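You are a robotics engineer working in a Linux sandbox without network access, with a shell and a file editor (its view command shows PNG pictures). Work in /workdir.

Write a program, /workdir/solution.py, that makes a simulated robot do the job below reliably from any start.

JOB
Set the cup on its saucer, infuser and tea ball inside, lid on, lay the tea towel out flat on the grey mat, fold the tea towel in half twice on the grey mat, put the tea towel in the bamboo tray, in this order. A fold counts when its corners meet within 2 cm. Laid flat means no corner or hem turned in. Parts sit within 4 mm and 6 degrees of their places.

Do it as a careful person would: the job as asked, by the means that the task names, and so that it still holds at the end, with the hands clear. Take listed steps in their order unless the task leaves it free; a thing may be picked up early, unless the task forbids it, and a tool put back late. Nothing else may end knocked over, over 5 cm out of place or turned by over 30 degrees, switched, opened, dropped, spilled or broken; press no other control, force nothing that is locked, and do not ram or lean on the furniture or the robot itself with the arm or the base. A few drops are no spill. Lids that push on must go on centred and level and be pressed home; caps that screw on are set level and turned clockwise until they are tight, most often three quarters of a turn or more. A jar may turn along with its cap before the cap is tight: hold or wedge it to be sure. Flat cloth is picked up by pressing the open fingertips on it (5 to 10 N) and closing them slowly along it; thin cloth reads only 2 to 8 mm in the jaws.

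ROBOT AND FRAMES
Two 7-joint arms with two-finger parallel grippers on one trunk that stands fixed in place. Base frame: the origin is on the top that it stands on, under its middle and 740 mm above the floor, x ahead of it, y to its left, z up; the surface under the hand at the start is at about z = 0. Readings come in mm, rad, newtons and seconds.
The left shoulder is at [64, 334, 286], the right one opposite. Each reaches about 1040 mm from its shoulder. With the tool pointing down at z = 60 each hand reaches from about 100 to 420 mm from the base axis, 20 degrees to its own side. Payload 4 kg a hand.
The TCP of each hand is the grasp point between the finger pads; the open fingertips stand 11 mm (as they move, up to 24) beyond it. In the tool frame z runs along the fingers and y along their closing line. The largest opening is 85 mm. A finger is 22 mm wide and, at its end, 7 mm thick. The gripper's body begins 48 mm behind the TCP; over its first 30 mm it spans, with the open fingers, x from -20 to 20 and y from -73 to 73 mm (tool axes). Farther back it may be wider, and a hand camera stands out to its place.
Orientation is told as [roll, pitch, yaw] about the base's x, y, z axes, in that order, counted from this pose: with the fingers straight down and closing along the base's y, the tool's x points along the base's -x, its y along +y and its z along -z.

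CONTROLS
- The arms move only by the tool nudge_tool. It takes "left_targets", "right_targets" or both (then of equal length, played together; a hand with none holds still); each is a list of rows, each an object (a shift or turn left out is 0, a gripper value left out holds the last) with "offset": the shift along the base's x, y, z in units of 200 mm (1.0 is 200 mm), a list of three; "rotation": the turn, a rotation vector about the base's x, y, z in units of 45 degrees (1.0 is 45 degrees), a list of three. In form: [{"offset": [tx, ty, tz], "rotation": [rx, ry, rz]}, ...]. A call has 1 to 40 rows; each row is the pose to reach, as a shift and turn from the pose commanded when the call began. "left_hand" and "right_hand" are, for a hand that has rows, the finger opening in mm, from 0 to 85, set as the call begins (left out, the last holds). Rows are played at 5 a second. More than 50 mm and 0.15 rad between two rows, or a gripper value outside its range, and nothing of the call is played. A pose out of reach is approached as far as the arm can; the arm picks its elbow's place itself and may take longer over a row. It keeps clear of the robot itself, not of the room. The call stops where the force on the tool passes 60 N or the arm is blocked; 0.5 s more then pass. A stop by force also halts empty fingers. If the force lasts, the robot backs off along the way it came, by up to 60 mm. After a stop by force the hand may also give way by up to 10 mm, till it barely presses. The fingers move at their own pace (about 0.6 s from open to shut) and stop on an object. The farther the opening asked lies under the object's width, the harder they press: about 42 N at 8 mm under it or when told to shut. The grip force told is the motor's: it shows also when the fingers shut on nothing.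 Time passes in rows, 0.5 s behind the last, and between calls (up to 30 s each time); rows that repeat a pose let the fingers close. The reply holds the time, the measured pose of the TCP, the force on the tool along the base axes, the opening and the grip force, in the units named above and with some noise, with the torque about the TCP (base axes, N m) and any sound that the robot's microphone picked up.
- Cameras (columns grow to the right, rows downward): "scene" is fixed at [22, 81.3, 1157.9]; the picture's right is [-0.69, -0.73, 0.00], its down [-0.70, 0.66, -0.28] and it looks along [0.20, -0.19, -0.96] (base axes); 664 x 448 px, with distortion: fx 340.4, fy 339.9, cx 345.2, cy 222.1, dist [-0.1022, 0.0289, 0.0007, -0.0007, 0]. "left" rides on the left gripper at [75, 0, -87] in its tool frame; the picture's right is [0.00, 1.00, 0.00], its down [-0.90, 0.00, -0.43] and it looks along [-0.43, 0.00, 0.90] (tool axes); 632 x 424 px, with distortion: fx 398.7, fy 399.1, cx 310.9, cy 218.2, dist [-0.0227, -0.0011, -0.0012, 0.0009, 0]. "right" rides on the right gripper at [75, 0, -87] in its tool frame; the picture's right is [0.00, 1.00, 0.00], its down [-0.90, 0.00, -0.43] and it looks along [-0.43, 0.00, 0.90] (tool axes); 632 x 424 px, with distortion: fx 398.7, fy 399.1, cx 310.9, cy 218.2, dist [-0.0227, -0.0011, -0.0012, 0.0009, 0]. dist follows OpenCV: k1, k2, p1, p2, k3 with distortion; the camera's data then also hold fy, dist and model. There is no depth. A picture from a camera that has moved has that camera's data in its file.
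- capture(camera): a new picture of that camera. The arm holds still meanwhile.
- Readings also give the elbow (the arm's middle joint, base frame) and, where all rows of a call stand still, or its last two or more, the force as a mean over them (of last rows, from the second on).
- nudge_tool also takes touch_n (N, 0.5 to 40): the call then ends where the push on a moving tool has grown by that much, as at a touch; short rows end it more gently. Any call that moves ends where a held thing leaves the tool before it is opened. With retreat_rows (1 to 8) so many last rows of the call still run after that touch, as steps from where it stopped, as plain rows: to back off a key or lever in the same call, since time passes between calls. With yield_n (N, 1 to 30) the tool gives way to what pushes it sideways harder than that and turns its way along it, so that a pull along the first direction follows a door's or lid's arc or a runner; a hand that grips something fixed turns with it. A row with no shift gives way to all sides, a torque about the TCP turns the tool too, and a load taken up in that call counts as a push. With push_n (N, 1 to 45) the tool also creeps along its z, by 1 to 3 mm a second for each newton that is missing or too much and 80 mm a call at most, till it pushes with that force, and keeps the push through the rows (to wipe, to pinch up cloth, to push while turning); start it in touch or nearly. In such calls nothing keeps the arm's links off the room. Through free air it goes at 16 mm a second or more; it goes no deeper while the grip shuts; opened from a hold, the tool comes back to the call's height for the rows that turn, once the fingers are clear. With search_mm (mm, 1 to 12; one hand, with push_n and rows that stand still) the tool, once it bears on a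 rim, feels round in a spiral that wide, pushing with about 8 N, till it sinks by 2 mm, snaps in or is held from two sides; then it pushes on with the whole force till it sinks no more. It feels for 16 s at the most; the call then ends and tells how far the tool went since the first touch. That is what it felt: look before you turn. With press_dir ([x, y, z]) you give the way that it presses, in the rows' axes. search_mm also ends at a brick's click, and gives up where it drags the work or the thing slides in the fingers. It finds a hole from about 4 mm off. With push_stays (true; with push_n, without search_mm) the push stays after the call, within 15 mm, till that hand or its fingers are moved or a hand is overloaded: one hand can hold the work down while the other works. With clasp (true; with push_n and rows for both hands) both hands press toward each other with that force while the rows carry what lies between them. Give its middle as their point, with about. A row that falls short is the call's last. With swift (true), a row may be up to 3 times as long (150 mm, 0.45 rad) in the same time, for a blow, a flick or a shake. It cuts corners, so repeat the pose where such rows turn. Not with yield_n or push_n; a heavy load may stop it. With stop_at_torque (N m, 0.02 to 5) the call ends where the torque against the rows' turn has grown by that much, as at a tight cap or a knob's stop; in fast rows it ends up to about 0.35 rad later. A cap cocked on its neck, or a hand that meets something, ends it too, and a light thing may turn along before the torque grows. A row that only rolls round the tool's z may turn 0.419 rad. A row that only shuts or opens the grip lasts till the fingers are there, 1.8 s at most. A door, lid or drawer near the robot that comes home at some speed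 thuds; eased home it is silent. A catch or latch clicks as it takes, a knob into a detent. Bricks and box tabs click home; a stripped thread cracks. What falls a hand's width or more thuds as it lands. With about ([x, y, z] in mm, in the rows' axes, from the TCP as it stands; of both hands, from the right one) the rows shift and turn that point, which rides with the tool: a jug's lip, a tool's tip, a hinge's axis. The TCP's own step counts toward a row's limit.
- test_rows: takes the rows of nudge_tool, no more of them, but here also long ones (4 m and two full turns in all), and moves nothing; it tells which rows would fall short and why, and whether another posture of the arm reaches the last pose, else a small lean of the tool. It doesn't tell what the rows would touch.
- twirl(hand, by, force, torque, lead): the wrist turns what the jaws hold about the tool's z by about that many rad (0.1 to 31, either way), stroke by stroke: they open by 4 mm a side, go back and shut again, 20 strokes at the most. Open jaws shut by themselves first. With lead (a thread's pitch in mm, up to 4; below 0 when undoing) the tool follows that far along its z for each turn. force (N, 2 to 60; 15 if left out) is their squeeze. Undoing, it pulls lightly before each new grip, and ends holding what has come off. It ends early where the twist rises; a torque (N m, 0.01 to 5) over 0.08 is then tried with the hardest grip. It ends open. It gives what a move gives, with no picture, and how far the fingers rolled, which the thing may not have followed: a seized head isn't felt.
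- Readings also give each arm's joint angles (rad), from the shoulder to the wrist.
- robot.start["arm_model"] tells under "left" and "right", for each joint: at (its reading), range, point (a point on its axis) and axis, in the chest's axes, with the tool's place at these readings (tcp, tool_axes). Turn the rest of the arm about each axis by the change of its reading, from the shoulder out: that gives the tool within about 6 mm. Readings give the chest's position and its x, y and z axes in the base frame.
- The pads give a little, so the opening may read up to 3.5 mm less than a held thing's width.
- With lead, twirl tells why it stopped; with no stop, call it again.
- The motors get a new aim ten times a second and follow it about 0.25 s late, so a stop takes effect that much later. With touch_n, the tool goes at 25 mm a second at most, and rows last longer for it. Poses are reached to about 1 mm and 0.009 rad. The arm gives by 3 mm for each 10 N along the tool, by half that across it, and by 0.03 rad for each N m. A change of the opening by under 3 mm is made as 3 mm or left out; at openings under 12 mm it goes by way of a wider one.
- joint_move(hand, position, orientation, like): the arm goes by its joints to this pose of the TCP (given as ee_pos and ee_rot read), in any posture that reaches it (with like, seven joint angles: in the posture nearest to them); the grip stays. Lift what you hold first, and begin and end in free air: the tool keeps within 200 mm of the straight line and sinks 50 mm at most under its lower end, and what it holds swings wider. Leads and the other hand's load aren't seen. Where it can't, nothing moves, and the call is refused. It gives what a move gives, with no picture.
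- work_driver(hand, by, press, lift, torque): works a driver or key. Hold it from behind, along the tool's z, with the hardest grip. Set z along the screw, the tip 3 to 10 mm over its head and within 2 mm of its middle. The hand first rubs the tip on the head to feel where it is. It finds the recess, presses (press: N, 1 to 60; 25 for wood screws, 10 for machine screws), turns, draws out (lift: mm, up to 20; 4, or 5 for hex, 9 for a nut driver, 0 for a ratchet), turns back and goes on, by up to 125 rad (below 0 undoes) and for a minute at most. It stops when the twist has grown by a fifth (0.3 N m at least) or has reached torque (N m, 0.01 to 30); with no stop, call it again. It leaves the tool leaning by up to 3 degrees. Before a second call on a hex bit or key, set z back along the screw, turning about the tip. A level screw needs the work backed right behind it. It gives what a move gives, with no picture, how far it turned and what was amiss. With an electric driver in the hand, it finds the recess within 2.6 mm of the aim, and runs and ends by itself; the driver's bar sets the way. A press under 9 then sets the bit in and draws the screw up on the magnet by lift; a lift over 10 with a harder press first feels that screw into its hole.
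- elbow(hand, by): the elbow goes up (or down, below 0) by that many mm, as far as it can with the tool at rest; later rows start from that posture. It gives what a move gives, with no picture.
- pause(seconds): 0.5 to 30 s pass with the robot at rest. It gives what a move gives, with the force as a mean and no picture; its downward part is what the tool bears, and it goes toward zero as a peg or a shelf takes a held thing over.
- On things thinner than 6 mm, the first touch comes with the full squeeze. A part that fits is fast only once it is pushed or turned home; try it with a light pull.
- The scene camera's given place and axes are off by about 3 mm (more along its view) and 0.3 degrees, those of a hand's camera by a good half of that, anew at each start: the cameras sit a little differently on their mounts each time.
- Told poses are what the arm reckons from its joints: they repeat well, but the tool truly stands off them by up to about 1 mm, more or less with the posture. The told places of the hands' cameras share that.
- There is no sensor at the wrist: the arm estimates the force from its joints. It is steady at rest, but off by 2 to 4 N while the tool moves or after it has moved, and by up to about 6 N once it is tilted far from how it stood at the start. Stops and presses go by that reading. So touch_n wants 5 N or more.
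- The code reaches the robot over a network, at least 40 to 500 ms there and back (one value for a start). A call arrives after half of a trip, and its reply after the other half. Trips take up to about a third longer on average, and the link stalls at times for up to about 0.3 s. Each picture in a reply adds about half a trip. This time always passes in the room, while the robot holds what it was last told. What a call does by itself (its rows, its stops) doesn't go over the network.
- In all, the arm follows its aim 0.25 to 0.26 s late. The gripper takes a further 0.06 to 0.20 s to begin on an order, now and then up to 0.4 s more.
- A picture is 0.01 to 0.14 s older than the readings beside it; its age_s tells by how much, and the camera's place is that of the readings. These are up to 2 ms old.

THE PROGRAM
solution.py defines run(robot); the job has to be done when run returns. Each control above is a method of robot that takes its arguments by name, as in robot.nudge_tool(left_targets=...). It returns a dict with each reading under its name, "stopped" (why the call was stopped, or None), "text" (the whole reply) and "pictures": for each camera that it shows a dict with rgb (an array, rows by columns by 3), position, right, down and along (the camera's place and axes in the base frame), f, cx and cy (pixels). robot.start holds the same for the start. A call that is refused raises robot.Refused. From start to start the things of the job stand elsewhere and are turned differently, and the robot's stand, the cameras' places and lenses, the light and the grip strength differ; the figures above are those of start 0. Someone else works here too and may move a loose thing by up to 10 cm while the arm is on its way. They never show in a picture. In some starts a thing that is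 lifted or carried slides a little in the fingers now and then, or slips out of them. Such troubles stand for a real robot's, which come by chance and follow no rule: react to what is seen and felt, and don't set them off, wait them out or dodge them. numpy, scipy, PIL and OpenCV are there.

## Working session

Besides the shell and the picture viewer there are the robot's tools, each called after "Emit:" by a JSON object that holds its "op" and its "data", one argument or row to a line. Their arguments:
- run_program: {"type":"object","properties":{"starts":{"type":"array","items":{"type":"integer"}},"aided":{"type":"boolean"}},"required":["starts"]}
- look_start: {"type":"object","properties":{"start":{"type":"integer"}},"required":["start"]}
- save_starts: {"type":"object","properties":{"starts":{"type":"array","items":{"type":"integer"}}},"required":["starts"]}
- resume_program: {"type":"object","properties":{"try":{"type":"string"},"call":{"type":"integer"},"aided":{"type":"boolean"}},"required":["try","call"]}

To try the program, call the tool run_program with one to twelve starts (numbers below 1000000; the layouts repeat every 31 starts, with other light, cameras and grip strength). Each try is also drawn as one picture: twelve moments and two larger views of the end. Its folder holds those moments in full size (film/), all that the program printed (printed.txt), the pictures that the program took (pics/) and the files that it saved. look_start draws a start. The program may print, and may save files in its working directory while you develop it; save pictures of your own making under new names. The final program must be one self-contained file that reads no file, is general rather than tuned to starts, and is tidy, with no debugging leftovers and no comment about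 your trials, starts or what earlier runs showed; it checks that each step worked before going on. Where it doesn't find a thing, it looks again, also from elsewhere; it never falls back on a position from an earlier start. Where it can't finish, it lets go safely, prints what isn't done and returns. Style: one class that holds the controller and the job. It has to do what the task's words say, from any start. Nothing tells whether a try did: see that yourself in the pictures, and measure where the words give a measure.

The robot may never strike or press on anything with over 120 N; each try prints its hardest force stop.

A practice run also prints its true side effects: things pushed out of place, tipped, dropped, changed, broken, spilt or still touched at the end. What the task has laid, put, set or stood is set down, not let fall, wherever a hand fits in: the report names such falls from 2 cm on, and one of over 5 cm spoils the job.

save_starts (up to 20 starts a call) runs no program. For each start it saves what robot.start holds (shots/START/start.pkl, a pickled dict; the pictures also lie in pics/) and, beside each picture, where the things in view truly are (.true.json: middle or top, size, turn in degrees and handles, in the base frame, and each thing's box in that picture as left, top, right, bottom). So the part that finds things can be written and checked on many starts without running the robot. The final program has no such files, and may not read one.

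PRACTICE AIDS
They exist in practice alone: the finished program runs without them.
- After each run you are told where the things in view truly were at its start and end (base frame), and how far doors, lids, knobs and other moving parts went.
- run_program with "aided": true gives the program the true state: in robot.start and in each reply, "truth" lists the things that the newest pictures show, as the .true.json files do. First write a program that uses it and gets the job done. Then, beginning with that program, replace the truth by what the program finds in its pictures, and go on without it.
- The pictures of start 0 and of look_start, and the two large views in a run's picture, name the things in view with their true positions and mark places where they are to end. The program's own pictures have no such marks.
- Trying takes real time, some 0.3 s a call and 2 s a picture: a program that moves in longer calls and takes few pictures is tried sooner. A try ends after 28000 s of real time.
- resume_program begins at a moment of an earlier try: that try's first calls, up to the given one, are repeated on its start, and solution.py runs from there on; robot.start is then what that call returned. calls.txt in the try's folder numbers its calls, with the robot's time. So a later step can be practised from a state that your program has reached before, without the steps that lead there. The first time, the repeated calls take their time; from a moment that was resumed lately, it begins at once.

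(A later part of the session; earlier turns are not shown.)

Emit:
{"op": "run_program", "data": {
  "starts": [30,18,24,23,123,117,109,110,93,96,101,114],
  "aided": true
}}

```text
start 30: the program ran to its end; ended at 112 s after 65 calls; force stops 0; side effects: none; picture: runs/066_start30/film.png
truly, at the start (base frame, mm): wooden saucer middle [72.0, -138.0, 8.0], turned 92.0 degrees; tall tea cup middle [141.0, 71.0, 39.0], turned 31.0 degrees; tea infuser middle [93.0, 150.0, 29.0], turned 31.0 degrees; tea ball middle [175.0, 199.0, 16.0], turned 31.0 degrees; tea cup lid middle [222.0, 120.0, 19.0], turned 31.0 degrees; tea towel middle [527.0, -610.0, 17.0], its own corners [[578.0, -714.0, 1.0], [507.0, -654.0, 4.0], [507.0, -433.0, 1.0], [470.0, -658.0, 1.0]], 28% lying open; grey mat top [265.0, -187.0, 0.0], turned 135.0 degrees; towel basket top [580.0, -311.0, 4.0], turned 135.0 degrees; bamboo tray middle [580.0, -311.0, 14.0], turned 135.0 degrees
truly, at the end (base frame, mm): wooden saucer middle [74.0, -139.0, 8.0], turned 90.0 degrees; tall tea cup middle [76.0, -140.0, 40.0], turned 30.0 degrees; tea cup lid middle [75.0, -140.0, 94.0], turned 31.0 degrees; tea towel middle [527.0, -610.0, 17.0], its own corners [[578.0, -714.0, 1.0], [507.0, -654.0, 4.0], [507.0, -433.0, 1.0], [470.0, -658.0, 1.0]], 28% lying open; grey mat top [265.0, -187.0, 0.0], turned 135.0 degrees; towel basket top [580.0, -311.0, 4.0], turned 135.0 degrees; black tray middle [156.0, 133.0, 7.0], turned 121.0 degrees; bamboo tray middle [580.0, -311.0, 14.0], turned 135.0 degrees
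DONE

start 18: the program ran to its end; ended at 106 s after 69 calls; force stops 0; side effects: none; picture: runs/066_start18/film.png
truly, at the start (base frame, mm): wooden saucer middle [76.0, -134.0, 8.0], turned -114.0 degrees; tall tea cup middle [186.0, 23.0, 39.0], turned 46.0 degrees; tea infuser middle [121.0, 87.0, 29.0], turned 46.0 degrees; tea ball middle [187.0, 155.0, 16.0], turned 46.0 degrees; tea cup lid middle [253.0, 91.0, 19.0], turned 46.0 degrees; tea towel middle [479.0, -577.0, 18.0], its own corners [[527.0, -696.0, 1.0], [475.0, -591.0, 1.0], [412.0, -428.0, 1.0], [569.0, -546.0, 1.0]], 28% lying open; grey mat top [300.0, -223.0, 0.0], turned 135.0 degrees; towel basket top [631.0, -351.0, 4.0], turned 136.0 degrees; bamboo tray middle [631.0, -351.0, 14.0], turned 136.0 degrees
truly, at the end (base frame, mm): wooden saucer middle [76.0, -134.0, 8.0], turned -114.0 degrees; tall tea cup middle [77.0, -133.0, 40.0], turned 46.0 degrees; tea infuser middle [77.0, -133.0, 61.0], turned 50.0 degrees; tea cup lid middle [78.0, -133.0, 94.0], turned 46.0 degrees; tea towel middle [479.0, -577.0, 18.0], its own corners [[527.0, -696.0, 1.0], [475.0, -591.0, 1.0], [412.0, -428.0, 1.0], [569.0, -546.0, 1.0]], 28% lying open; grey mat top [300.0, -223.0, 0.0], turned 135.0 degrees; towel basket top [631.0, -351.0, 4.0], turned 136.0 degrees; black tray middle [186.0, 86.0, 7.0], turned 136.0 degrees; bamboo tray middle [631.0, -351.0, 14.0], turned 136.0 degrees
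DONE

start 24: the program ran to its end; ended at 127 s after 72 calls; force stops 0; side effects: none; picture: runs/066_start24/film.png
truly, at the start (base frame, mm): wooden saucer middle [113.0, -56.0, 8.0], turned -45.0 degrees; tall tea cup middle [181.0, 75.0, 39.0], turned 44.0 degrees; tea infuser middle [117.0, 141.0, 29.0], turned 44.0 degrees; tea ball middle [186.0, 207.0, 16.0], turned 44.0 degrees; tea cup lid middle [250.0, 141.0, 19.0], turned 44.0 degrees; tea towel middle [510.0, -554.0, 20.0], its own corners [[589.0, -675.0, 1.0], [496.0, -570.0, 1.0], [466.0, -434.0, 1.0], [534.0, -566.0, 44.0]], 19% lying open; grey mat top [301.0, -152.0, 0.0], turned 135.0 degrees; towel basket top [616.0, -257.0, 4.0], turned 133.0 degrees; black tray middle [182.0, 138.0, 7.0], turned 134.0 degrees; bamboo tray middle [616.0, -257.0, 14.0], turned 133.0 degrees
truly, at the end (base frame, mm): wooden saucer middle [113.0, -57.0, 8.0], turned -45.0 degrees; tall tea cup middle [114.0, -57.0, 40.0], turned 43.0 degrees; tea cup lid middle [114.0, -59.0, 94.0], turned 44.0 degrees; tea towel middle [510.0, -554.0, 20.0], its own corners [[589.0, -675.0, 1.0], [496.0, -570.0, 1.0], [466.0, -434.0, 1.0], [534.0, -566.0, 44.0]], 19% lying open; grey mat top [301.0, -152.0, 0.0], turned 135.0 degrees; towel basket top [616.0, -257.0, 4.0], turned 133.0 degrees; black tray middle [182.0, 138.0, 7.0], turned 134.0 degrees; bamboo tray middle [616.0, -257.0, 14.0], turned 133.0 degrees
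DONE

start 23: the program ran to its end; ended at 102 s after 65 calls; force stops 0; side effects: none; picture: runs/066_start23/film.png
truly, at the start (base frame, mm): wooden saucer middle [77.0, -133.0, 8.0], turned -15.0 degrees; tall tea cup middle [152.0, 45.0, 39.0], turned 34.0 degrees; tea infuser middle [101.0, 121.0, 29.0], turned 34.0 degrees; tea ball middle [180.0, 174.0, 16.0], turned 34.0 degrees; tea cup lid middle [231.0, 97.0, 19.0], turned 34.0 degrees; tea towel middle [513.0, -621.0, 20.0], its own corners [[549.0, -719.0, 1.0], [487.0, -625.0, 1.0], [460.0, -506.0, 9.0], [512.0, -666.0, 29.0]], 18% lying open; grey mat top [300.0, -223.0, 0.0], turned 135.0 degrees; towel basket top [640.0, -365.0, 4.0], turned 138.0 degrees; black tray middle [165.0, 107.0, 7.0], turned 124.0 degrees; bamboo tray middle [640.0, -365.0, 14.0], turned 138.0 degrees
truly, at the end (base frame, mm): wooden saucer middle [77.0, -133.0, 8.0], turned -15.0 degrees; tall tea cup middle [77.0, -134.0, 40.0], turned 34.0 degrees; tea cup lid middle [78.0, -134.0, 94.0], turned 34.0 degrees; tea towel middle [513.0, -621.0, 20.0], its own corners [[549.0, -719.0, 1.0], [487.0, -625.0, 1.0], [460.0, -506.0, 9.0], [512.0, -666.0, 29.0]], 18% lying open; grey mat top [300.0, -223.0, 0.0], turned 135.0 degrees; towel basket top [640.0, -365.0, 4.0], turned 138.0 degrees; bamboo tray middle [640.0, -365.0, 14.0], turned 138.0 degrees; black tray middle [165.0, 107.0, 7.0], turned 124.0 degrees
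DONE

start 123: the program ran to its end; ended at 126 s after 84 calls; force stops 0; side effects: none; picture: runs/066_start123/film.png
truly, at the start (base frame, mm): wooden saucer middle [72.0, -138.0, 8.0], turned 92.0 degrees; tall tea cup middle [141.0, 71.0, 39.0], turned 31.0 degrees; tea infuser middle [93.0, 150.0, 29.0], turned 31.0 degrees; tea ball middle [175.0, 199.0, 16.0], turned 31.0 degrees; tea cup lid middle [222.0, 120.0, 19.0], turned 31.0 degrees; tea towel middle [527.0, -610.0, 17.0], its own corners [[578.0, -714.0, 1.0], [507.0, -654.0, 4.0], [507.0, -433.0, 1.0], [470.0, -658.0, 1.0]], 28% lying open; grey mat top [265.0, -187.0, 0.0], turned 135.0 degrees; towel basket top [580.0, -311.0, 4.0], turned 135.0 degrees; bamboo tray middle [580.0, -311.0, 14.0], turned 135.0 degrees
truly, at the end (base frame, mm): wooden saucer middle [73.0, -138.0, 8.0], turned 92.0 degrees; tall tea cup middle [74.0, -139.0, 40.0], turned 31.0 degrees; tea infuser middle [75.0, -139.0, 61.0], turned 39.0 degrees; tea cup lid middle [77.0, -139.0, 94.0], turned 32.0 degrees; tea towel middle [527.0, -610.0, 17.0], its own corners [[578.0, -714.0, 1.0], [507.0, -654.0, 4.0], [507.0, -433.0, 1.0], [470.0, -658.0, 1.0]], 28% lying open; grey mat top [265.0, -187.0, 0.0], turned 135.0 degrees; towel basket top [580.0, -311.0, 4.0], turned 135.0 degrees; bamboo tray middle [580.0, -311.0, 14.0], turned 135.0 degrees
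retry: the lid is not in its place
EXC (x, (str, int, float))]); r = f(s, *a, **k)
                                                                           ~^^^^^^^^^^^^
  File "solution.py", line 517, in find_parts
    raise Trouble(f"the {missing[0]} is not to be seen standing")
<run_path>.Trouble: the lid is not to be seen standing

start 117: the program ran to its end; ended at 113 s after 65 calls; force stops 0; side effects: none; picture: runs/066_start117/film.png
truly, at the start (base frame, mm): wooden saucer middle [113.0, -56.0, 8.0], turned -45.0 degrees; tall tea cup middle [181.0, 75.0, 39.0], turned 44.0 degrees; tea infuser middle [117.0, 141.0, 29.0], turned 44.0 degrees; tea ball middle [186.0, 207.0, 16.0], turned 44.0 degrees; tea cup lid middle [250.0, 140.0, 19.0], turned 44.0 degrees; tea towel middle [510.0, -555.0, 20.0], its own corners [[589.0, -675.0, 1.0], [495.0, -571.0, 1.0], [466.0, -434.0, 1.0], [534.0, -566.0, 44.0]], 19% lying open; grey mat top [300.0, -152.0, 0.0], turned 135.0 degrees; towel basket top [616.0, -257.0, 4.0], turned 133.0 degrees; bamboo tray middle [616.0, -257.0, 14.0], turned 133.0 degrees
truly, at the end (base frame, mm): wooden saucer middle [113.0, -57.0, 8.0], turned -45.0 degrees; tall tea cup middle [114.0, -57.0, 40.0], turned 41.0 degrees; tea cup lid middle [116.0, -58.0, 94.0], turned 44.0 degrees; tea towel middle [510.0, -555.0, 20.0], its own corners [[589.0, -675.0, 1.0], [495.0, -571.0, 1.0], [466.0, -434.0, 1.0], [534.0, -566.0, 44.0]], 19% lying open; grey mat top [300.0, -152.0, 0.0], turned 135.0 degrees; towel basket top [616.0, -257.0, 4.0], turned 133.0 degrees; black tray middle [182.0, 138.0, 7.0], turned 134.0 degrees; bamboo tray middle [616.0, -257.0, 14.0], turned 133.0 degrees
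DONE

start 109: the program ran to its end; ended at 107 s after 65 calls; force stops 0; side effects: none; picture: runs/066_start109/film.png
truly, at the start (base frame, mm): wooden saucer middle [94.0, -77.0, 8.0], turned 126.0 degrees; tall tea cup middle [214.0, 28.0, 39.0], turned 54.0 degrees; tea infuser middle [140.0, 82.0, 29.0], turned 54.0 degrees; tea ball middle [195.0, 159.0, 16.0], turned 54.0 degrees; tea cup lid middle [270.0, 105.0, 19.0], turned 54.0 degrees; tea towel middle [547.0, -657.0, 18.0], its own corners [[628.0, -746.0, 1.0], [547.0, -670.0, 1.0], [457.0, -551.0, 1.0], [465.0, -715.0, 1.0]], 26% lying open; grey mat top [300.0, -223.0, 0.0], turned 135.0 degrees; towel basket top [621.0, -338.0, 4.0], turned 135.0 degrees; bamboo tray middle [621.0, -338.0, 14.0], turned 135.0 degrees
truly, at the end (base frame, mm): wooden saucer middle [94.0, -77.0, 8.0], turned 126.0 degrees; tall tea cup middle [95.0, -77.0, 40.0], turned 54.0 degrees; tea infuser middle [96.0, -78.0, 61.0], turned 55.0 degrees; tea cup lid middle [96.0, -78.0, 94.0], turned 54.0 degrees; tea towel middle [547.0, -657.0, 18.0], its own corners [[628.0, -746.0, 1.0], [547.0, -670.0, 1.0], [457.0, -551.0, 1.0], [465.0, -715.0, 1.0]], 26% lying open; grey mat top [300.0, -223.0, 0.0], turned 135.0 degrees; towel basket top [621.0, -338.0, 4.0], turned 135.0 degrees; black tray middle [204.0, 91.0, 7.0], turned 144.0 degrees; bamboo tray middle [621.0, -338.0, 14.0], turned 135.0 degrees
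DONE

start 110: the program ran to its end; ended at 112 s after 65 calls; force stops 0; side effects: none; picture: runs/066_start110/film.png
truly, at the start (base frame, mm): wooden saucer middle [88.0, -72.0, 8.0], turned 132.0 degrees; tall tea cup middle [209.0, 25.0, 39.0], turned 55.0 degrees; tea infuser middle [134.0, 78.0, 29.0], turned 55.0 degrees; tea ball middle [189.0, 155.0, 16.0], turned 55.0 degrees; tea cup lid middle [264.0, 102.0, 19.0], turned 55.0 degrees; tea towel middle [557.0, -637.0, 18.0], its own corners [[613.0, -737.0, 1.0], [565.0, -647.0, 1.0], [484.0, -496.0, 1.0], [552.0, -665.0, 42.0]], 20% lying open; grey mat top [300.0, -223.0, 0.0], turned 135.0 degrees; towel basket top [612.0, -330.0, 4.0], turned 134.0 degrees; black tray middle [198.0, 87.0, 7.0], turned 145.0 degrees; bamboo tray middle [612.0, -330.0, 14.0], turned 134.0 degrees
truly, at the end (base frame, mm): wooden saucer middle [88.0, -72.0, 8.0], turned 132.0 degrees; tall tea cup middle [89.0, -73.0, 40.0], turned 55.0 degrees; tea cup lid middle [91.0, -74.0, 94.0], turned 55.0 degrees; tea towel middle [557.0, -637.0, 18.0], its own corners [[613.0, -737.0, 1.0], [565.0, -647.0, 1.0], [484.0, -496.0, 1.0], [552.0, -665.0, 42.0]], 20% lying open; grey mat top [300.0, -223.0, 0.0], turned 135.0 degrees; towel basket top [612.0, -330.0, 4.0], turned 134.0 degrees; black tray middle [198.0, 87.0, 7.0], turned 145.0 degrees; bamboo tray middle [612.0, -330.0, 14.0], turned 134.0 degrees
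DONE

start 93: the program ran to its end; ended at 165 s after 110 calls; force stops 0; side effects: none; picture: runs/066_start93/film.png
truly, at the start (base frame, mm): wooden saucer middle [119.0, -125.0, 8.0], turned -147.0 degrees; tall tea cup middle [198.0, 8.0, 39.0], turned 46.0 degrees; tea infuser middle [132.0, 72.0, 29.0], turned 46.0 degrees; tea ball middle [198.0, 140.0, 16.0], turned 46.0 degrees; tea cup lid middle [264.0, 76.0, 19.0], turned 46.0 degrees; tea towel middle [538.0, -618.0, 17.0], its own corners [[635.0, -722.0, 1.0], [507.0, -663.0, 5.0], [463.0, -480.0, 1.0], [614.0, -582.0, 1.0]], 25% lying open; grey mat top [301.0, -223.0, 0.0], turned 135.0 degrees; towel basket top [657.0, -372.0, 4.0], turned 135.0 degrees; black tray middle [197.0, 72.0, 7.0], turned 136.0 degrees; bamboo tray middle [657.0, -372.0, 14.0], turned 135.0 degrees
truly, at the end (base frame, mm): wooden saucer middle [122.0, -125.0, 8.0], turned -150.0 degrees; tall tea cup middle [124.0, -125.0, 40.0], turned 41.0 degrees; tea cup lid middle [126.0, -126.0, 94.0], turned 47.0 degrees; tea towel middle [538.0, -618.0, 17.0], its own corners [[635.0, -722.0, 1.0], [507.0, -663.0, 5.0], [463.0, -480.0, 1.0], [614.0, -582.0, 1.0]], 25% lying open; grey mat top [301.0, -223.0, 0.0], turned 135.0 degrees; towel basket top [657.0, -372.0, 4.0], turned 135.0 degrees; black tray middle [197.0, 72.0, 7.0], turned 136.0 degrees; bamboo tray middle [657.0, -372.0, 14.0], turned 135.0 degrees
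retry: the infuser does not go onto the cup
DONE

start 96: the program ran to its end; ended at 126 s after 74 calls; force stops 0; side effects: none; picture: runs/066_start96/film.png
truly, at the start (base frame, mm): wooden saucer middle [113.0, -109.0, 8.0], turned -88.0 degrees; tall tea cup middle [202.0, 17.0, 39.0], turned 46.0 degrees; tea infuser middle [136.0, 81.0, 29.0], turned 46.0 degrees; tea ball middle [202.0, 150.0, 16.0], turned 46.0 degrees; tea cup lid middle [268.0, 86.0, 19.0], turned 46.0 degrees; tea towel middle [502.0, -641.0, 18.0], its own corners [[600.0, -746.0, 1.0], [485.0, -674.0, 5.0], [484.0, -491.0, 1.0], [378.0, -657.0, 1.0]], 26% lying open; grey mat top [300.0, -223.0, 0.0], turned 135.0 degrees; towel basket top [638.0, -355.0, 4.0], turned 137.0 degrees; bamboo tray middle [638.0, -355.0, 14.0], turned 137.0 degrees
truly, at the end (base frame, mm): wooden saucer middle [113.0, -109.0, 8.0], turned -88.0 degrees; tall tea cup middle [114.0, -110.0, 40.0], turned 46.0 degrees; tea cup lid middle [115.0, -111.0, 94.0], turned 47.0 degrees; tea towel middle [502.0, -641.0, 18.0], its own corners [[600.0, -746.0, 1.0], [485.0, -674.0, 5.0], [484.0, -491.0, 1.0], [378.0, -657.0, 1.0]], 26% lying open; grey mat top [300.0, -223.0, 0.0], turned 135.0 degrees; towel basket top [638.0, -355.0, 4.0], turned 137.0 degrees; black tray middle [201.0, 81.0, 7.0], turned 136.0 degrees; bamboo tray middle [638.0, -355.0, 14.0], turned 137.0 degrees
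DONE

start 101: the program ran to its end; ended at 133 s after 65 calls; force stops 0; side effects: none; picture: runs/066_start101/film.png
truly, at the start (base frame, mm): wooden saucer middle [105.0, -124.0, 8.0], turned 140.0 degrees; tall tea cup middle [158.0, 24.0, 39.0], turned 37.0 degrees; tea infuser middle [103.0, 97.0, 29.0], turned 37.0 degrees; tea ball middle [179.0, 154.0, 16.0], turned 37.0 degrees; tea cup lid middle [234.0, 81.0, 19.0], turned 37.0 degrees; tea towel middle [523.0, -594.0, 19.0], its own corners [[599.0, -714.0, 1.0], [497.0, -608.0, 1.0], [477.0, -455.0, 2.0], [502.0, -648.0, 23.0]], 21% lying open; grey mat top [300.0, -223.0, 0.0], turned 135.0 degrees; towel basket top [629.0, -343.0, 4.0], turned 136.0 degrees; bamboo tray middle [629.0, -343.0, 14.0], turned 136.0 degrees
truly, at the end (base frame, mm): wooden saucer middle [105.0, -124.0, 8.0], turned 140.0 degrees; tall tea cup middle [106.0, -125.0, 40.0], turned 37.0 degrees; tea cup lid middle [106.0, -125.0, 94.0], turned 37.0 degrees; tea towel middle [523.0, -594.0, 19.0], its own corners [[599.0, -714.0, 1.0], [497.0, -608.0, 1.0], [477.0, -455.0, 2.0], [502.0, -648.0, 23.0]], 21% lying open; grey mat top [300.0, -223.0, 0.0], turned 135.0 degrees; towel basket top [629.0, -343.0, 4.0], turned 136.0 degrees; black tray middle [167.0, 87.0, 7.0], turned 127.0 degrees; bamboo tray middle [629.0, -343.0, 14.0], turned 136.0 degrees
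DONE

start 114: the program ran to its end; ended at 130 s after 76 calls; force stops 0; side effects: none; picture: runs/066_start114/film.png
truly, at the start (base frame, mm): wooden saucer middle [111.0, -116.0, 8.0], turned -131.0 degrees; tall tea cup middle [162.0, 50.0, 39.0], turned 44.0 degrees; tea infuser middle [98.0, 116.0, 29.0], turned 44.0 degrees; tea ball middle [166.0, 182.0, 16.0], turned 44.0 degrees; tea cup lid middle [231.0, 116.0, 19.0], turned 44.0 degrees; tea towel middle [492.0, -588.0, 18.0], its own corners [[548.0, -686.0, 1.0], [511.0, -594.0, 1.0], [427.0, -446.0, 1.0], [567.0, -536.0, 1.0]], 24% lying open; grey mat top [300.0, -223.0, 0.0], turned 135.0 degrees; towel basket top [649.0, -377.0, 4.0], turned 133.0 degrees; bamboo tray middle [649.0, -377.0, 14.0], turned 133.0 degrees
truly, at the end (base frame, mm): wooden saucer middle [111.0, -116.0, 8.0], turned -131.0 degrees; tall tea cup middle [112.0, -116.0, 40.0], turned 43.0 degrees; tea cup lid middle [114.0, -115.0, 94.0], turned 45.0 degrees; tea towel middle [492.0, -588.0, 18.0], its own corners [[548.0, -686.0, 1.0], [511.0, -594.0, 1.0], [427.0, -446.0, 1.0], [567.0, -536.0, 1.0]], 24% lying open; grey mat top [300.0, -223.0, 0.0], turned 135.0 degrees; towel basket top [649.0, -377.0, 4.0], turned 133.0 degrees; black tray middle [163.0, 114.0, 7.0], turned 134.0 degrees; bamboo tray middle [649.0, -377.0, 14.0], turned 133.0 degrees
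retry: stopped in row 7 (left hand): the held thing left the tool; the commanded pose is now the measured one
DONE
```

```bash
cd /workdir/dev && ls && cat mk.sh && wc -l p_*.py harness.py && cat p_head.py p_geom.py
```

```text
brief.py
brief.sh
cam.py
counter
e1.py
e2.py
e3.py
e4.py
e5.py
ed.py
fake.py
fk.py
flat.py
flatrows.pkl
harness.py
last.sh
lib0.py
lib1.py
lib2.py
mk.sh
o.png
old
p_cloth.py
p_clothvis.py
p_geom.py
p_head.py
p_see.py
p_tea.py
pics.py
s0.png
s12.png
s24.png
sheet.py
site_truth.py
t_corner.py
t_cov.py
t_flat.py
t_hems.py
t_near.py
t_near2.py
t_off.py
t_off2.py
t_prof.py
t_ring.py
t_sign.py
t_tips.py
tips.npy
truths.pkl
vis.py
vs.py
vs2.py
x1.py
x2.py
x3.py
x4.py
x5.py
xlib.py
xlib2.py
xx.py
y1.py
y2.py
y3.py
cd /workdir/dev; cat p_head.py p_geom.py p_see.py p_tea.py p_clothvis.py p_cloth.py $(ls p_more*.py 2>/dev/null) harness.py site_truth.py $1 > ../solution.py; python3 -m py_compile ../solution.py; date
  387 p_cloth.py
   89 p_clothvis.py
  319 p_geom.py
   82 p_head.py
  123 p_see.py
  143 p_tea.py
   88 harness.py
 1231 total
"""Assemble a tea cup on its saucer, then spread, fold and put away a tea towel.

Lengths are in mm and angles in degrees, in the robot's base frame. A hand's pose
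is the vector [x, y, z, yaw, pitch, roll] of its shut fingertips: pitch leans the
fingers toward the azimuth yaw (away from the hand camera) and roll leans them
along their closing line.
"""
from itertools import permutations, product

import cv2
import numpy as np
from scipy.spatial.transform import Rotation

HANDS = ("left", "right")
OTHER = {"left": "right", "right": "left"}
UP = np.array([0.0, 0.0, 1.0])

# The robot.
TOOL_DOWN = np.diag([-1.0, 1.0, -1.0])
TIP = 24.0                      # shut fingertips beyond the TCP
WRIST = 334.0                   # wrist joint behind the fingertips
UPPER_ARM, FOREARM = 421.0, 314.0
CAMERA_PLACE = np.array([75.0, 0.0, -87.0 - TIP])
CAMERA_AXIS = np.array([-0.43, 0.0, 0.903])
OPEN = 85.0
REST = {"left": np.array([430.0, 225.0, 240.0]), "right": np.array([490.0, -535.0, 300.0])}

# Where both hands reach well, and the views that cover the table round it: hand, point, yaw, distance, pitch.
WORK = np.array([350.0, -200.0, 0.0])
VIEWS = (("left", (350, -200, 0), 135, 570, -20), ("right", (545, -430, 0), 180, 530, -12),
         ("left", (140, 30, 20), 165, 440, -12))
ELSEWHERE = np.array([[0, 0, 0], [70, 60, 0], [40, -90, 0]])

# A hue is log(R/G), log(B/G) against the mat's grey.
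GREY, BAMBOO = (0.0, 0.0), (0.12, -0.39)

# The tea set; heights count from each part's foot. An edge is a ring (radius, height, rounding), with
# the rounding negative where it faces inward. "grip" is how high the fingertips go and what width they
# meet; "seat" is what the part goes on, how high its foot then is, and how much higher is a miss.
PARTS = {
    "saucer": {"radius": 52, "height": 15, "hue": (0.33, -0.08), "bright": 0, "edges": [(50.8, 12.0, 1.0)]},
    "cup": {"radius": 30, "height": 70, "hue": (-0.15, -0.04), "bright": 1,
            "edges": [(27.7, 68.7, 2.1), (26.5, 69.3, -0.5), (19.5, 19.3, 10.0)],
            "grip": (36, 60), "seat": ("saucer", 5, 2.5)},
    "infuser": {"radius": 30, "height": 49, "hue": GREY, "bright": 1,
                "edges": [(28.5, 48.3, 1.0), (22.7, 48.4, -1.0), (19.4, 2.5, 4.0)],
                "grip": (35, 58), "seat": ("cup", 32, 4)},
    "ball": {"radius": 13, "height": 24, "hue": (-0.05, -0.32), "bright": 0, "edges": [(0.0, 12.3, 12.6)],
             "grip": (7, 24), "seat": ("infuser", 5, None)},
    "lid": {"radius": 30, "height": 30, "hue": (-0.14, -0.02), "bright": 1, "edges": [(27.8, 9.0, 2.2)],
            "grip": (16, 16), "seat": ("infuser", 42, 4)},
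}

# The towel: its sides, and where along a side the first white stripe runs.
LONG, SHORT = 360.0, 300.0
STRIPE = 0.08
SURE = 0.6                      # stripe score from which a tip is taken for a corner
ROUNDS = 16                     # lays of the towel at the most, to get it flat
PINCH = 37.0                    # opening for a pinch


class Trouble(Exception):
    """A step did not work out."""


class TeaService:
    """The controller and the job."""

    def __init__(self, robot):
        self.robot = robot
        self.state = robot.start
        self.shoulder = {"left": np.array([60.0, 330.0, 286.0]), "right": np.array([60.0, -330.0, 286.0])}
        self.holding = set()
        self.grey = {}
        self.fixtures = [self.post([0, 0], 50, 160), self.post([0, 0], 25, 1000), self.post(self.shoulder["right"], 82, 700)]
        self.feet, self.stacked = {}, []
        self.mat = self.tea_tray = self.tray = self.site = self.across = self.along = None
        self.random = np.random.default_rng(0)

    @staticmethod
    def note(trouble):
        print(f"Trying again: {trouble}.")

    # ------------------------------------------------------------------ geometry

    @staticmethod
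    def azimuth(d):
        return np.degrees(np.arctan2(d[1], d[0]))

    @staticmethod
    def heading(angle):
        return np.array([np.cos(np.radians(angle)), np.sin(np.radians(angle)), 0.0])

    @staticmethod
    def wrapped(angle):
        return (angle + 180) % 360 - 180

    @staticmethod
    def unit(d):
        return d / max(np.linalg.norm(d), 1e-9)

    @staticmethod
    def cross(a, b):
        return a[..., 0] * b[..., 1] - a[..., 1] * b[..., 0]

    @staticmethod
    def gap(a, b):
        """Distance seen from above."""
        return np.hypot(a[..., 0] - b[..., 0], a[..., 1] - b[..., 1])

    @staticmethod
    def axes(pose):
        """The tool's axes, as columns."""
        turn = Rotation.from_euler("z", pose[3], degrees=True)
        lean = Rotation.from_rotvec([pose[5], -pose[4], 0.0], degrees=True)
        return (turn * lean).as_matrix() @ TOOL_DOWN

    @staticmethod
    def fingers(pose):
        """The direction in which the fingers point, for one pose or many."""
        yaw, pitch, roll = np.radians(pose[..., 3]), np.radians(pose[..., 4]), np.radians(pose[..., 5])
        lean = np.hypot(pitch, roll)
        k = np.sinc(lean / np.pi)
        return np.stack([k * (pitch * np.cos(yaw) - roll * np.sin(yaw)),
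                         k * (pitch * np.sin(yaw) + roll * np.cos(yaw)), -np.cos(lean)], -1)

    def bearing(self, hand, point):
        return self.azimuth(point[:3] - self.shoulder[hand])

    def twist(self, hand, pose):
        """Yaw counted from the arm's own direction; the wrist has its stops at 0 and 360."""
        return pose[3] - self.bearing(hand, pose)

    def make_pose(self, hand, point, yaw, pitch=0.0, roll=0.0):
        bearing = self.bearing(hand, point)
        return np.array([*point[:3], bearing + (yaw - bearing) % 360, pitch, roll])

    def in_reach(self, hand, pose):
        """Whether elbow and wrist stay inside their ranges, for one pose or many."""
        along = self.fingers(pose)
        wrist = pose[..., :3] - WRIST * along - self.shoulder[hand]
        span, out = np.linalg.norm(wrist, axis=-1), np.hypot(wrist[..., 0], wrist[..., 1])
        bend = np.arccos(np.clip((FOREARM ** 2 + span ** 2 - UPPER_ARM ** 2) / (2 * FOREARM * span), -1, 1))
        slope = np.arctan2(wrist[..., 2], out) - bend
        outward = (wrist[..., :2] * along[..., :2]).sum(-1) / out
        straightness = outward * np.cos(slope) + along[..., 2] * np.sin(slope)
        return (span > 266) & (span < 710) & (straightness > np.cos(np.radians(108)))

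    def eased(self, hand, pose):
        """The pose, turned and leaned as little as it takes to bring it into reach."""
        pose = pose.copy()
        pose[3] = self.bearing(hand, pose) + np.clip(self.twist(hand, pose), 22, 338)
        outward = self.heading(-self.twist(hand, pose))[:2]
        leans = np.arange(0, 80, 0.5)
        tries = np.tile(pose, (2 * len(leans), 1))
        tries[:, 4:] += np.stack([leans, -leans], 1).reshape(-1, 1) * outward
        return tries[np.argmax(self.in_reach(hand, tries))]

    @staticmethod
    def shifted(pose, shift):
        return pose + np.r_[shift, 0.0, 0.0, 0.0]

    # -------------------------------------------------------------------- motion

    def command(self, name, **arguments):
        reply = getattr(self.robot, name)(**arguments)
        if "left_ee_pos" in reply:
            self.state = reply
        return reply

    def pose(self, hand):
        turn = Rotation.from_euler("xyz", self.state[hand + "_ee_rot"])
        x, y, z, w = turn.as_quat()
        yaw = 2 * np.degrees(np.arctan2(z, w))
        lean = (Rotation.from_euler("z", -yaw, degrees=True) * turn).as_rotvec(degrees=True)
        tip = np.array(self.state[hand + "_ee_pos"]) - TIP * turn.apply(UP)
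        return self.make_pose(hand, tip, yaw, -lean[1], lean[0])

    def width(self, hand):
        return self.state[hand + "_gripper_width"]

    def rows_through(self, paths, step, rigid):
        """Poses, one for each row and hand, that lead through the given waypoints in step."""
        rows = {hand: [self.pose(hand)] for hand in paths}
        for leg in range(max(len(path) for path in paths.values())):
            ends = {hand: path[min(leg, len(path) - 1)] for hand, path in paths.items()}
            if not rigid:
                ends = {hand: self.eased(hand, end) for hand, end in ends.items()}
            count = 1
            while True:
                pieces, worst = {}, 0.0
                for hand, end in ends.items():
                    piece = list(np.linspace(rows[hand][-1], end, count + 1))
                    if not rigid:
                        piece[1:-1] = [self.eased(hand, pose) for pose in piece[1:-1]]
                    change = np.diff(piece, axis=0)
                    tcp = np.array(piece)[:, :3] - TIP * self.fingers(np.array(piece))
                    turn = np.hypot(np.abs(change[:, 3]), np.linalg.norm(change[:, 4:], axis=1))
                    worst = max(worst, np.linalg.norm(np.diff(tcp, axis=0), axis=1).max() / step, turn.max() / 7.8)
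                    pieces[hand] = piece[1:]
                if worst <= 1:
                    break
                if count > 150:
                    raise Trouble("no smooth way for the arm")
                count = max(count + 1, int(count * min(worst, 8)))
            for hand, piece in pieces.items():
                rows[hand] += piece
        return rows

    def move(self, paths, step=47.0, opening=None, hold=0, rigid=False, **options):
        """Lead each hand through its waypoints. Returns why the move was stopped, if it was.

        Unless rigid is set, a hand may lean a little to keep within reach.
        """
        paths = {hand: list(np.atleast_2d(path)) for hand, path in paths.items()}
        rows = {hand: poses + poses[-1:] * hold for hand, poses in self.rows_through(paths, step, rigid).items()}
        for first in range(0, max(len(poses) for poses in rows.values()) - 1, 40):
            arguments, goals = dict(options), {}
            for hand, poses in rows.items():
                frames = [self.axes(pose) for pose in poses[first:first + 41]]
                tcps = [pose[:3] - TIP * frame[:, 2] for pose, frame in zip(poses[first:], frames)]
                arguments[hand + "_targets"] = [
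                    {"offset": ((tcp - tcps[0]) / 200).tolist(),
                     "rotation": (Rotation.from_matrix(frame @ frames[0].T).as_rotvec(degrees=True) / 45).tolist()}
                    for tcp, frame in zip(tcps[1:], frames[1:])]
                goals[hand] = poses[first + len(frames) - 1]
                if opening is not None:
                    arguments[hand + "_hand"] = float(opening)
            stopped = self.command("nudge_tool", **arguments)["stopped"]
            if stopped:
                return stopped
            if "push_n" not in options and any(
                    np.linalg.norm(self.pose(hand)[:3] - goal[:3]) > 12 for hand, goal in goals.items()):
                return "fell short"
        return None

    def go(self, paths, **options):
        """A move that has to arrive."""
        stopped = self.move(paths, **options)
        if stopped:
            raise Trouble(stopped)

    def grip(self, hands, opening, **options):
        self.move({hand: self.pose(hand) for hand in hands}, opening=opening, rigid=True, **options)

    def raised(self, hand, height):
        """The hand's present pose, but at least that high."""
        pose = self.pose(hand)
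        pose[2] = max(pose[2], height)
        return pose

    def straighten(self, hand):
        """Bring a wandering elbow back above the line from shoulder to wrist."""
        joints = self.state[hand + "_joint angles"]
        if abs(joints[2]) < 0.7:
            return
        pose, mirror = self.pose(hand), 1 if hand == "right" else -1
        like = [mirror * np.radians(self.bearing(hand, pose)), 0.45, 0.0, 1.35, 0.0, 1.35,
                mirror * np.radians(self.twist(hand, pose) - 180)]
        try:
            self.command("joint_move", hand=hand, position=self.state[hand + "_ee_pos"],
                         orientation=self.state[hand + "_ee_rot"], like=like)
        except self.robot.Refused:
            self.command("elbow", hand=hand, by=200)

    # ------------------------------------------------------------- keeping clear

    def hand_shape(self, pose, opening):
        """Centres and radii of balls that cover the fingers, the camera and the wrist."""
        half = opening / 2
        paired = ((0, half + 3, -12, 12), (0, half + 8, -34, 14), (0, half / 2 + 34, -64, 21),
                  (0, 42, -98, 30), (78, 30, -115, 28))
        balls = np.array([[x, side * y, z, radius] for x, y, z, radius in paired for side in (1, -1)]
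                         + [[0, 0, -back, 48] for back in (160, 220, 280, WRIST)])
        return pose[:3] + balls[:, :3] @ self.axes(pose).T, balls[:, 3]

    def outside(self, thing, points):
        """How far points lie outside a thing's footprint, a rectangle with rounded corners."""
        offset = points - thing["centre"]
        local = np.stack([offset @ self.heading(thing["yaw"] + turn) for turn in (0, 90)], -1)
        excess = np.abs(local) - thing["half"] + thing["rounding"]
        return np.linalg.norm(np.maximum(excess, 0), axis=-1) + np.minimum(excess.max(-1), 0) - thing["rounding"]

    def clearance(self, pose, opening, things):
        """The least distance between a hand and any of the things."""
        centres, radii = self.hand_shape(pose, opening)
        return min((np.hypot(np.maximum(self.outside(thing, centres), 0),
                             np.maximum(centres[:, 2] - thing["top"], 0)) - radii).min() for thing in things)

    def between_hands(self, poses, opening):
        (first, radii), (second, others) = (self.hand_shape(pose, opening) for pose in poses)
        return (np.linalg.norm(first[:, None] - second, axis=-1) - radii[:, None] - others).min()

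    def cleared(self, hand, pose, opening):
        """The pose, leaned as little as it takes to keep the hand off the things around."""
        for lean in range(0, 36, 7):
            tries = [pose + np.r_[0, 0, 0, 0, lean * self.heading(way)[:2]] for way in range(0, 360, 45)]
            room = [self.clearance(one, opening, self.obstacles()) if self.in_reach(hand, one) else -1 for one in tries]
            if max(room) > 3:
                return tries[np.argmax(room)]
        return pose

    @staticmethod
    def block(centre, yaw, half, rounding, top):
        return {"centre": np.r_[centre[:2], 0.0], "yaw": yaw, "half": np.array(half), "rounding": rounding, "top": top}

    def post(self, centre, radius, top):
        return self.block(centre, 0.0, radius, radius, top)

    def obstacles(self, but=None):
        """What the hands have to keep off, as far as it has been seen."""
        parts = [self.post(foot, PARTS[name]["radius"], foot[2] + PARTS[name]["height"])
                 for name, foot in self.feet.items() if name != but]
        return self.fixtures + parts + [tray for tray in (self.tea_tray, self.tray) if tray]

    def rest_pose(self, hand):
        """Where a hand waits, out of the other's way and sight."""
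        return self.make_pose(hand, REST[hand], self.bearing(hand, REST[hand]) + 180)

    def way_up(self, hand):
        """A pose above the hand's present one; the left hand also draws away from the right arm's base."""
        away = self.pose(hand)[:3] - self.shoulder["right"]
        room = max(0, 220 - np.hypot(*away[:2])) if hand == "left" else 0
        return self.shifted(self.raised(hand, 160), room * self.unit(away * [1, 1, 0]))

    def retire(self, hand):
        return [self.way_up(hand), self.rest_pose(hand)]

    # ------------------------------------------------------------------- cameras

    def capture(self, camera):
        """A new picture, with a mask of what it shows of the room: all but the fingers."""
        picture = dict(self.command("capture", camera=camera)["pictures"][camera])
        picture["seen"] = np.pad(np.ones(np.array(picture["rgb"].shape[:2]) - 4, np.float32), 2)
        if camera in HANDS:
            pose, inner = self.pose(camera), self.width(camera) / 2 - 1
            tips = -13 * (self.width(camera) / OPEN) ** 3 + 2
            finger = np.array([[x, y, z] for x in (-13, 13)
                               for y, z in ((inner, tips), (inner + 11, tips), (inner, -65), (inner + 55, -65))])
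            for side in (1, -1):
                outline = self.project(picture, pose[:3] + (finger * [1, side, 1]) @ self.axes(pose).T)
                cv2.fillConvexPoly(picture["seen"], cv2.convexHull(outline.astype(np.int32)), 0)
        red, green, blue = cv2.split(np.log(cv2.GaussianBlur(picture["rgb"].astype(np.float32), (0, 0), 0.7) + 8))
        picture["tones"] = cv2.merge([red - green, blue - green, green])
        if camera not in self.grey:
            tones, seen, _ = self.top_view(picture, "tones", WORK, 180, 3)
            self.grey[camera] = np.median(tones[seen], 0)
        picture["grey"] = self.grey[camera]
        picture["tones"] -= picture["grey"]
        return picture

    @staticmethod
    def project(picture, points):
        """Pixel places of points of the base frame."""
        ray = points - picture["position"]
        depth = np.maximum(ray @ picture["along"], 1e-3)
        x = np.clip(ray @ picture["right"] / depth, -1.5, 1.5)
        y = np.clip(ray @ picture["down"] / depth, -1.5, 1.5)
        k1, k2, p1, p2, k3 = picture.get("dist", np.zeros(5))
        r2 = x * x + y * y
        radial = 1 + r2 * (k1 + r2 * (k2 + r2 * k3))
        column = picture["f"] * (x * radial + 2 * p1 * x * y + p2 * (r2 + 2 * x * x)) + picture["cx"]
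        row = picture.get("fy", picture["f"]) * (y * radial + p1 * (r2 + 2 * y * y) + 2 * p2 * x * y) + picture["cy"]
        return np.stack([column, row], -1)

    @staticmethod
    def sample(image, places):
        places = places.astype(np.float32)
        return cv2.remap(image, places[..., 0], places[..., 1], cv2.INTER_LINEAR)

    def top_view(self, picture, layer, centre, half, scale=1.0):
        """The level plane through centre, as seen from above, and which part of it the picture shows.

        Returns the image, the mask and the place of the image's first pixel; columns run along x
        and rows along y, scale mm each.
        """
        origin = np.asarray(centre, float) - [half, half, 0]
        count = int(2 * half / scale)
        x, y = np.meshgrid(*[np.arange(0, count + 4, 4) * scale] * 2)
        coarse = self.project(picture, origin + np.stack([x, y, 0 * x], -1)).astype(np.float32)
        pixels = self.sample(coarse, np.stack(np.meshgrid(*[np.arange(count) / 4] * 2), -1))
        return self.sample(picture[layer], pixels), self.sample(picture["seen"], pixels) > 0.5, origin

    def view_pose(self, hand, point, yaw, distance, pitch):
        """A pose from which the point shows in the middle of the picture's unhidden part."""
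        pose = self.make_pose(hand, point, yaw, pitch)
        sight = self.unit(CAMERA_AXIS + [0.06, 0.0, 0.03])
        for _ in range(8):
            pose[:3] = point - self.axes(pose) @ (CAMERA_PLACE + distance * sight)
            pose = self.eased(hand, pose)
        return pose

    def look(self, hand, point, yaw, distance, pitch=-12):
        """A picture of the point from one hand, while the other hand waits or keeps its hold."""
        goals = {hand: self.view_pose(hand, point, yaw, distance, pitch)}
        if OTHER[hand] not in self.holding:
            goals[OTHER[hand]] = self.rest_pose(OTHER[hand])
        if min(self.pose(free)[2] for free in goals) < 150:
            self.move({free: self.way_up(free) for free in goals})
        self.move(goals, opening=OPEN)
        return self.capture(hand)
```

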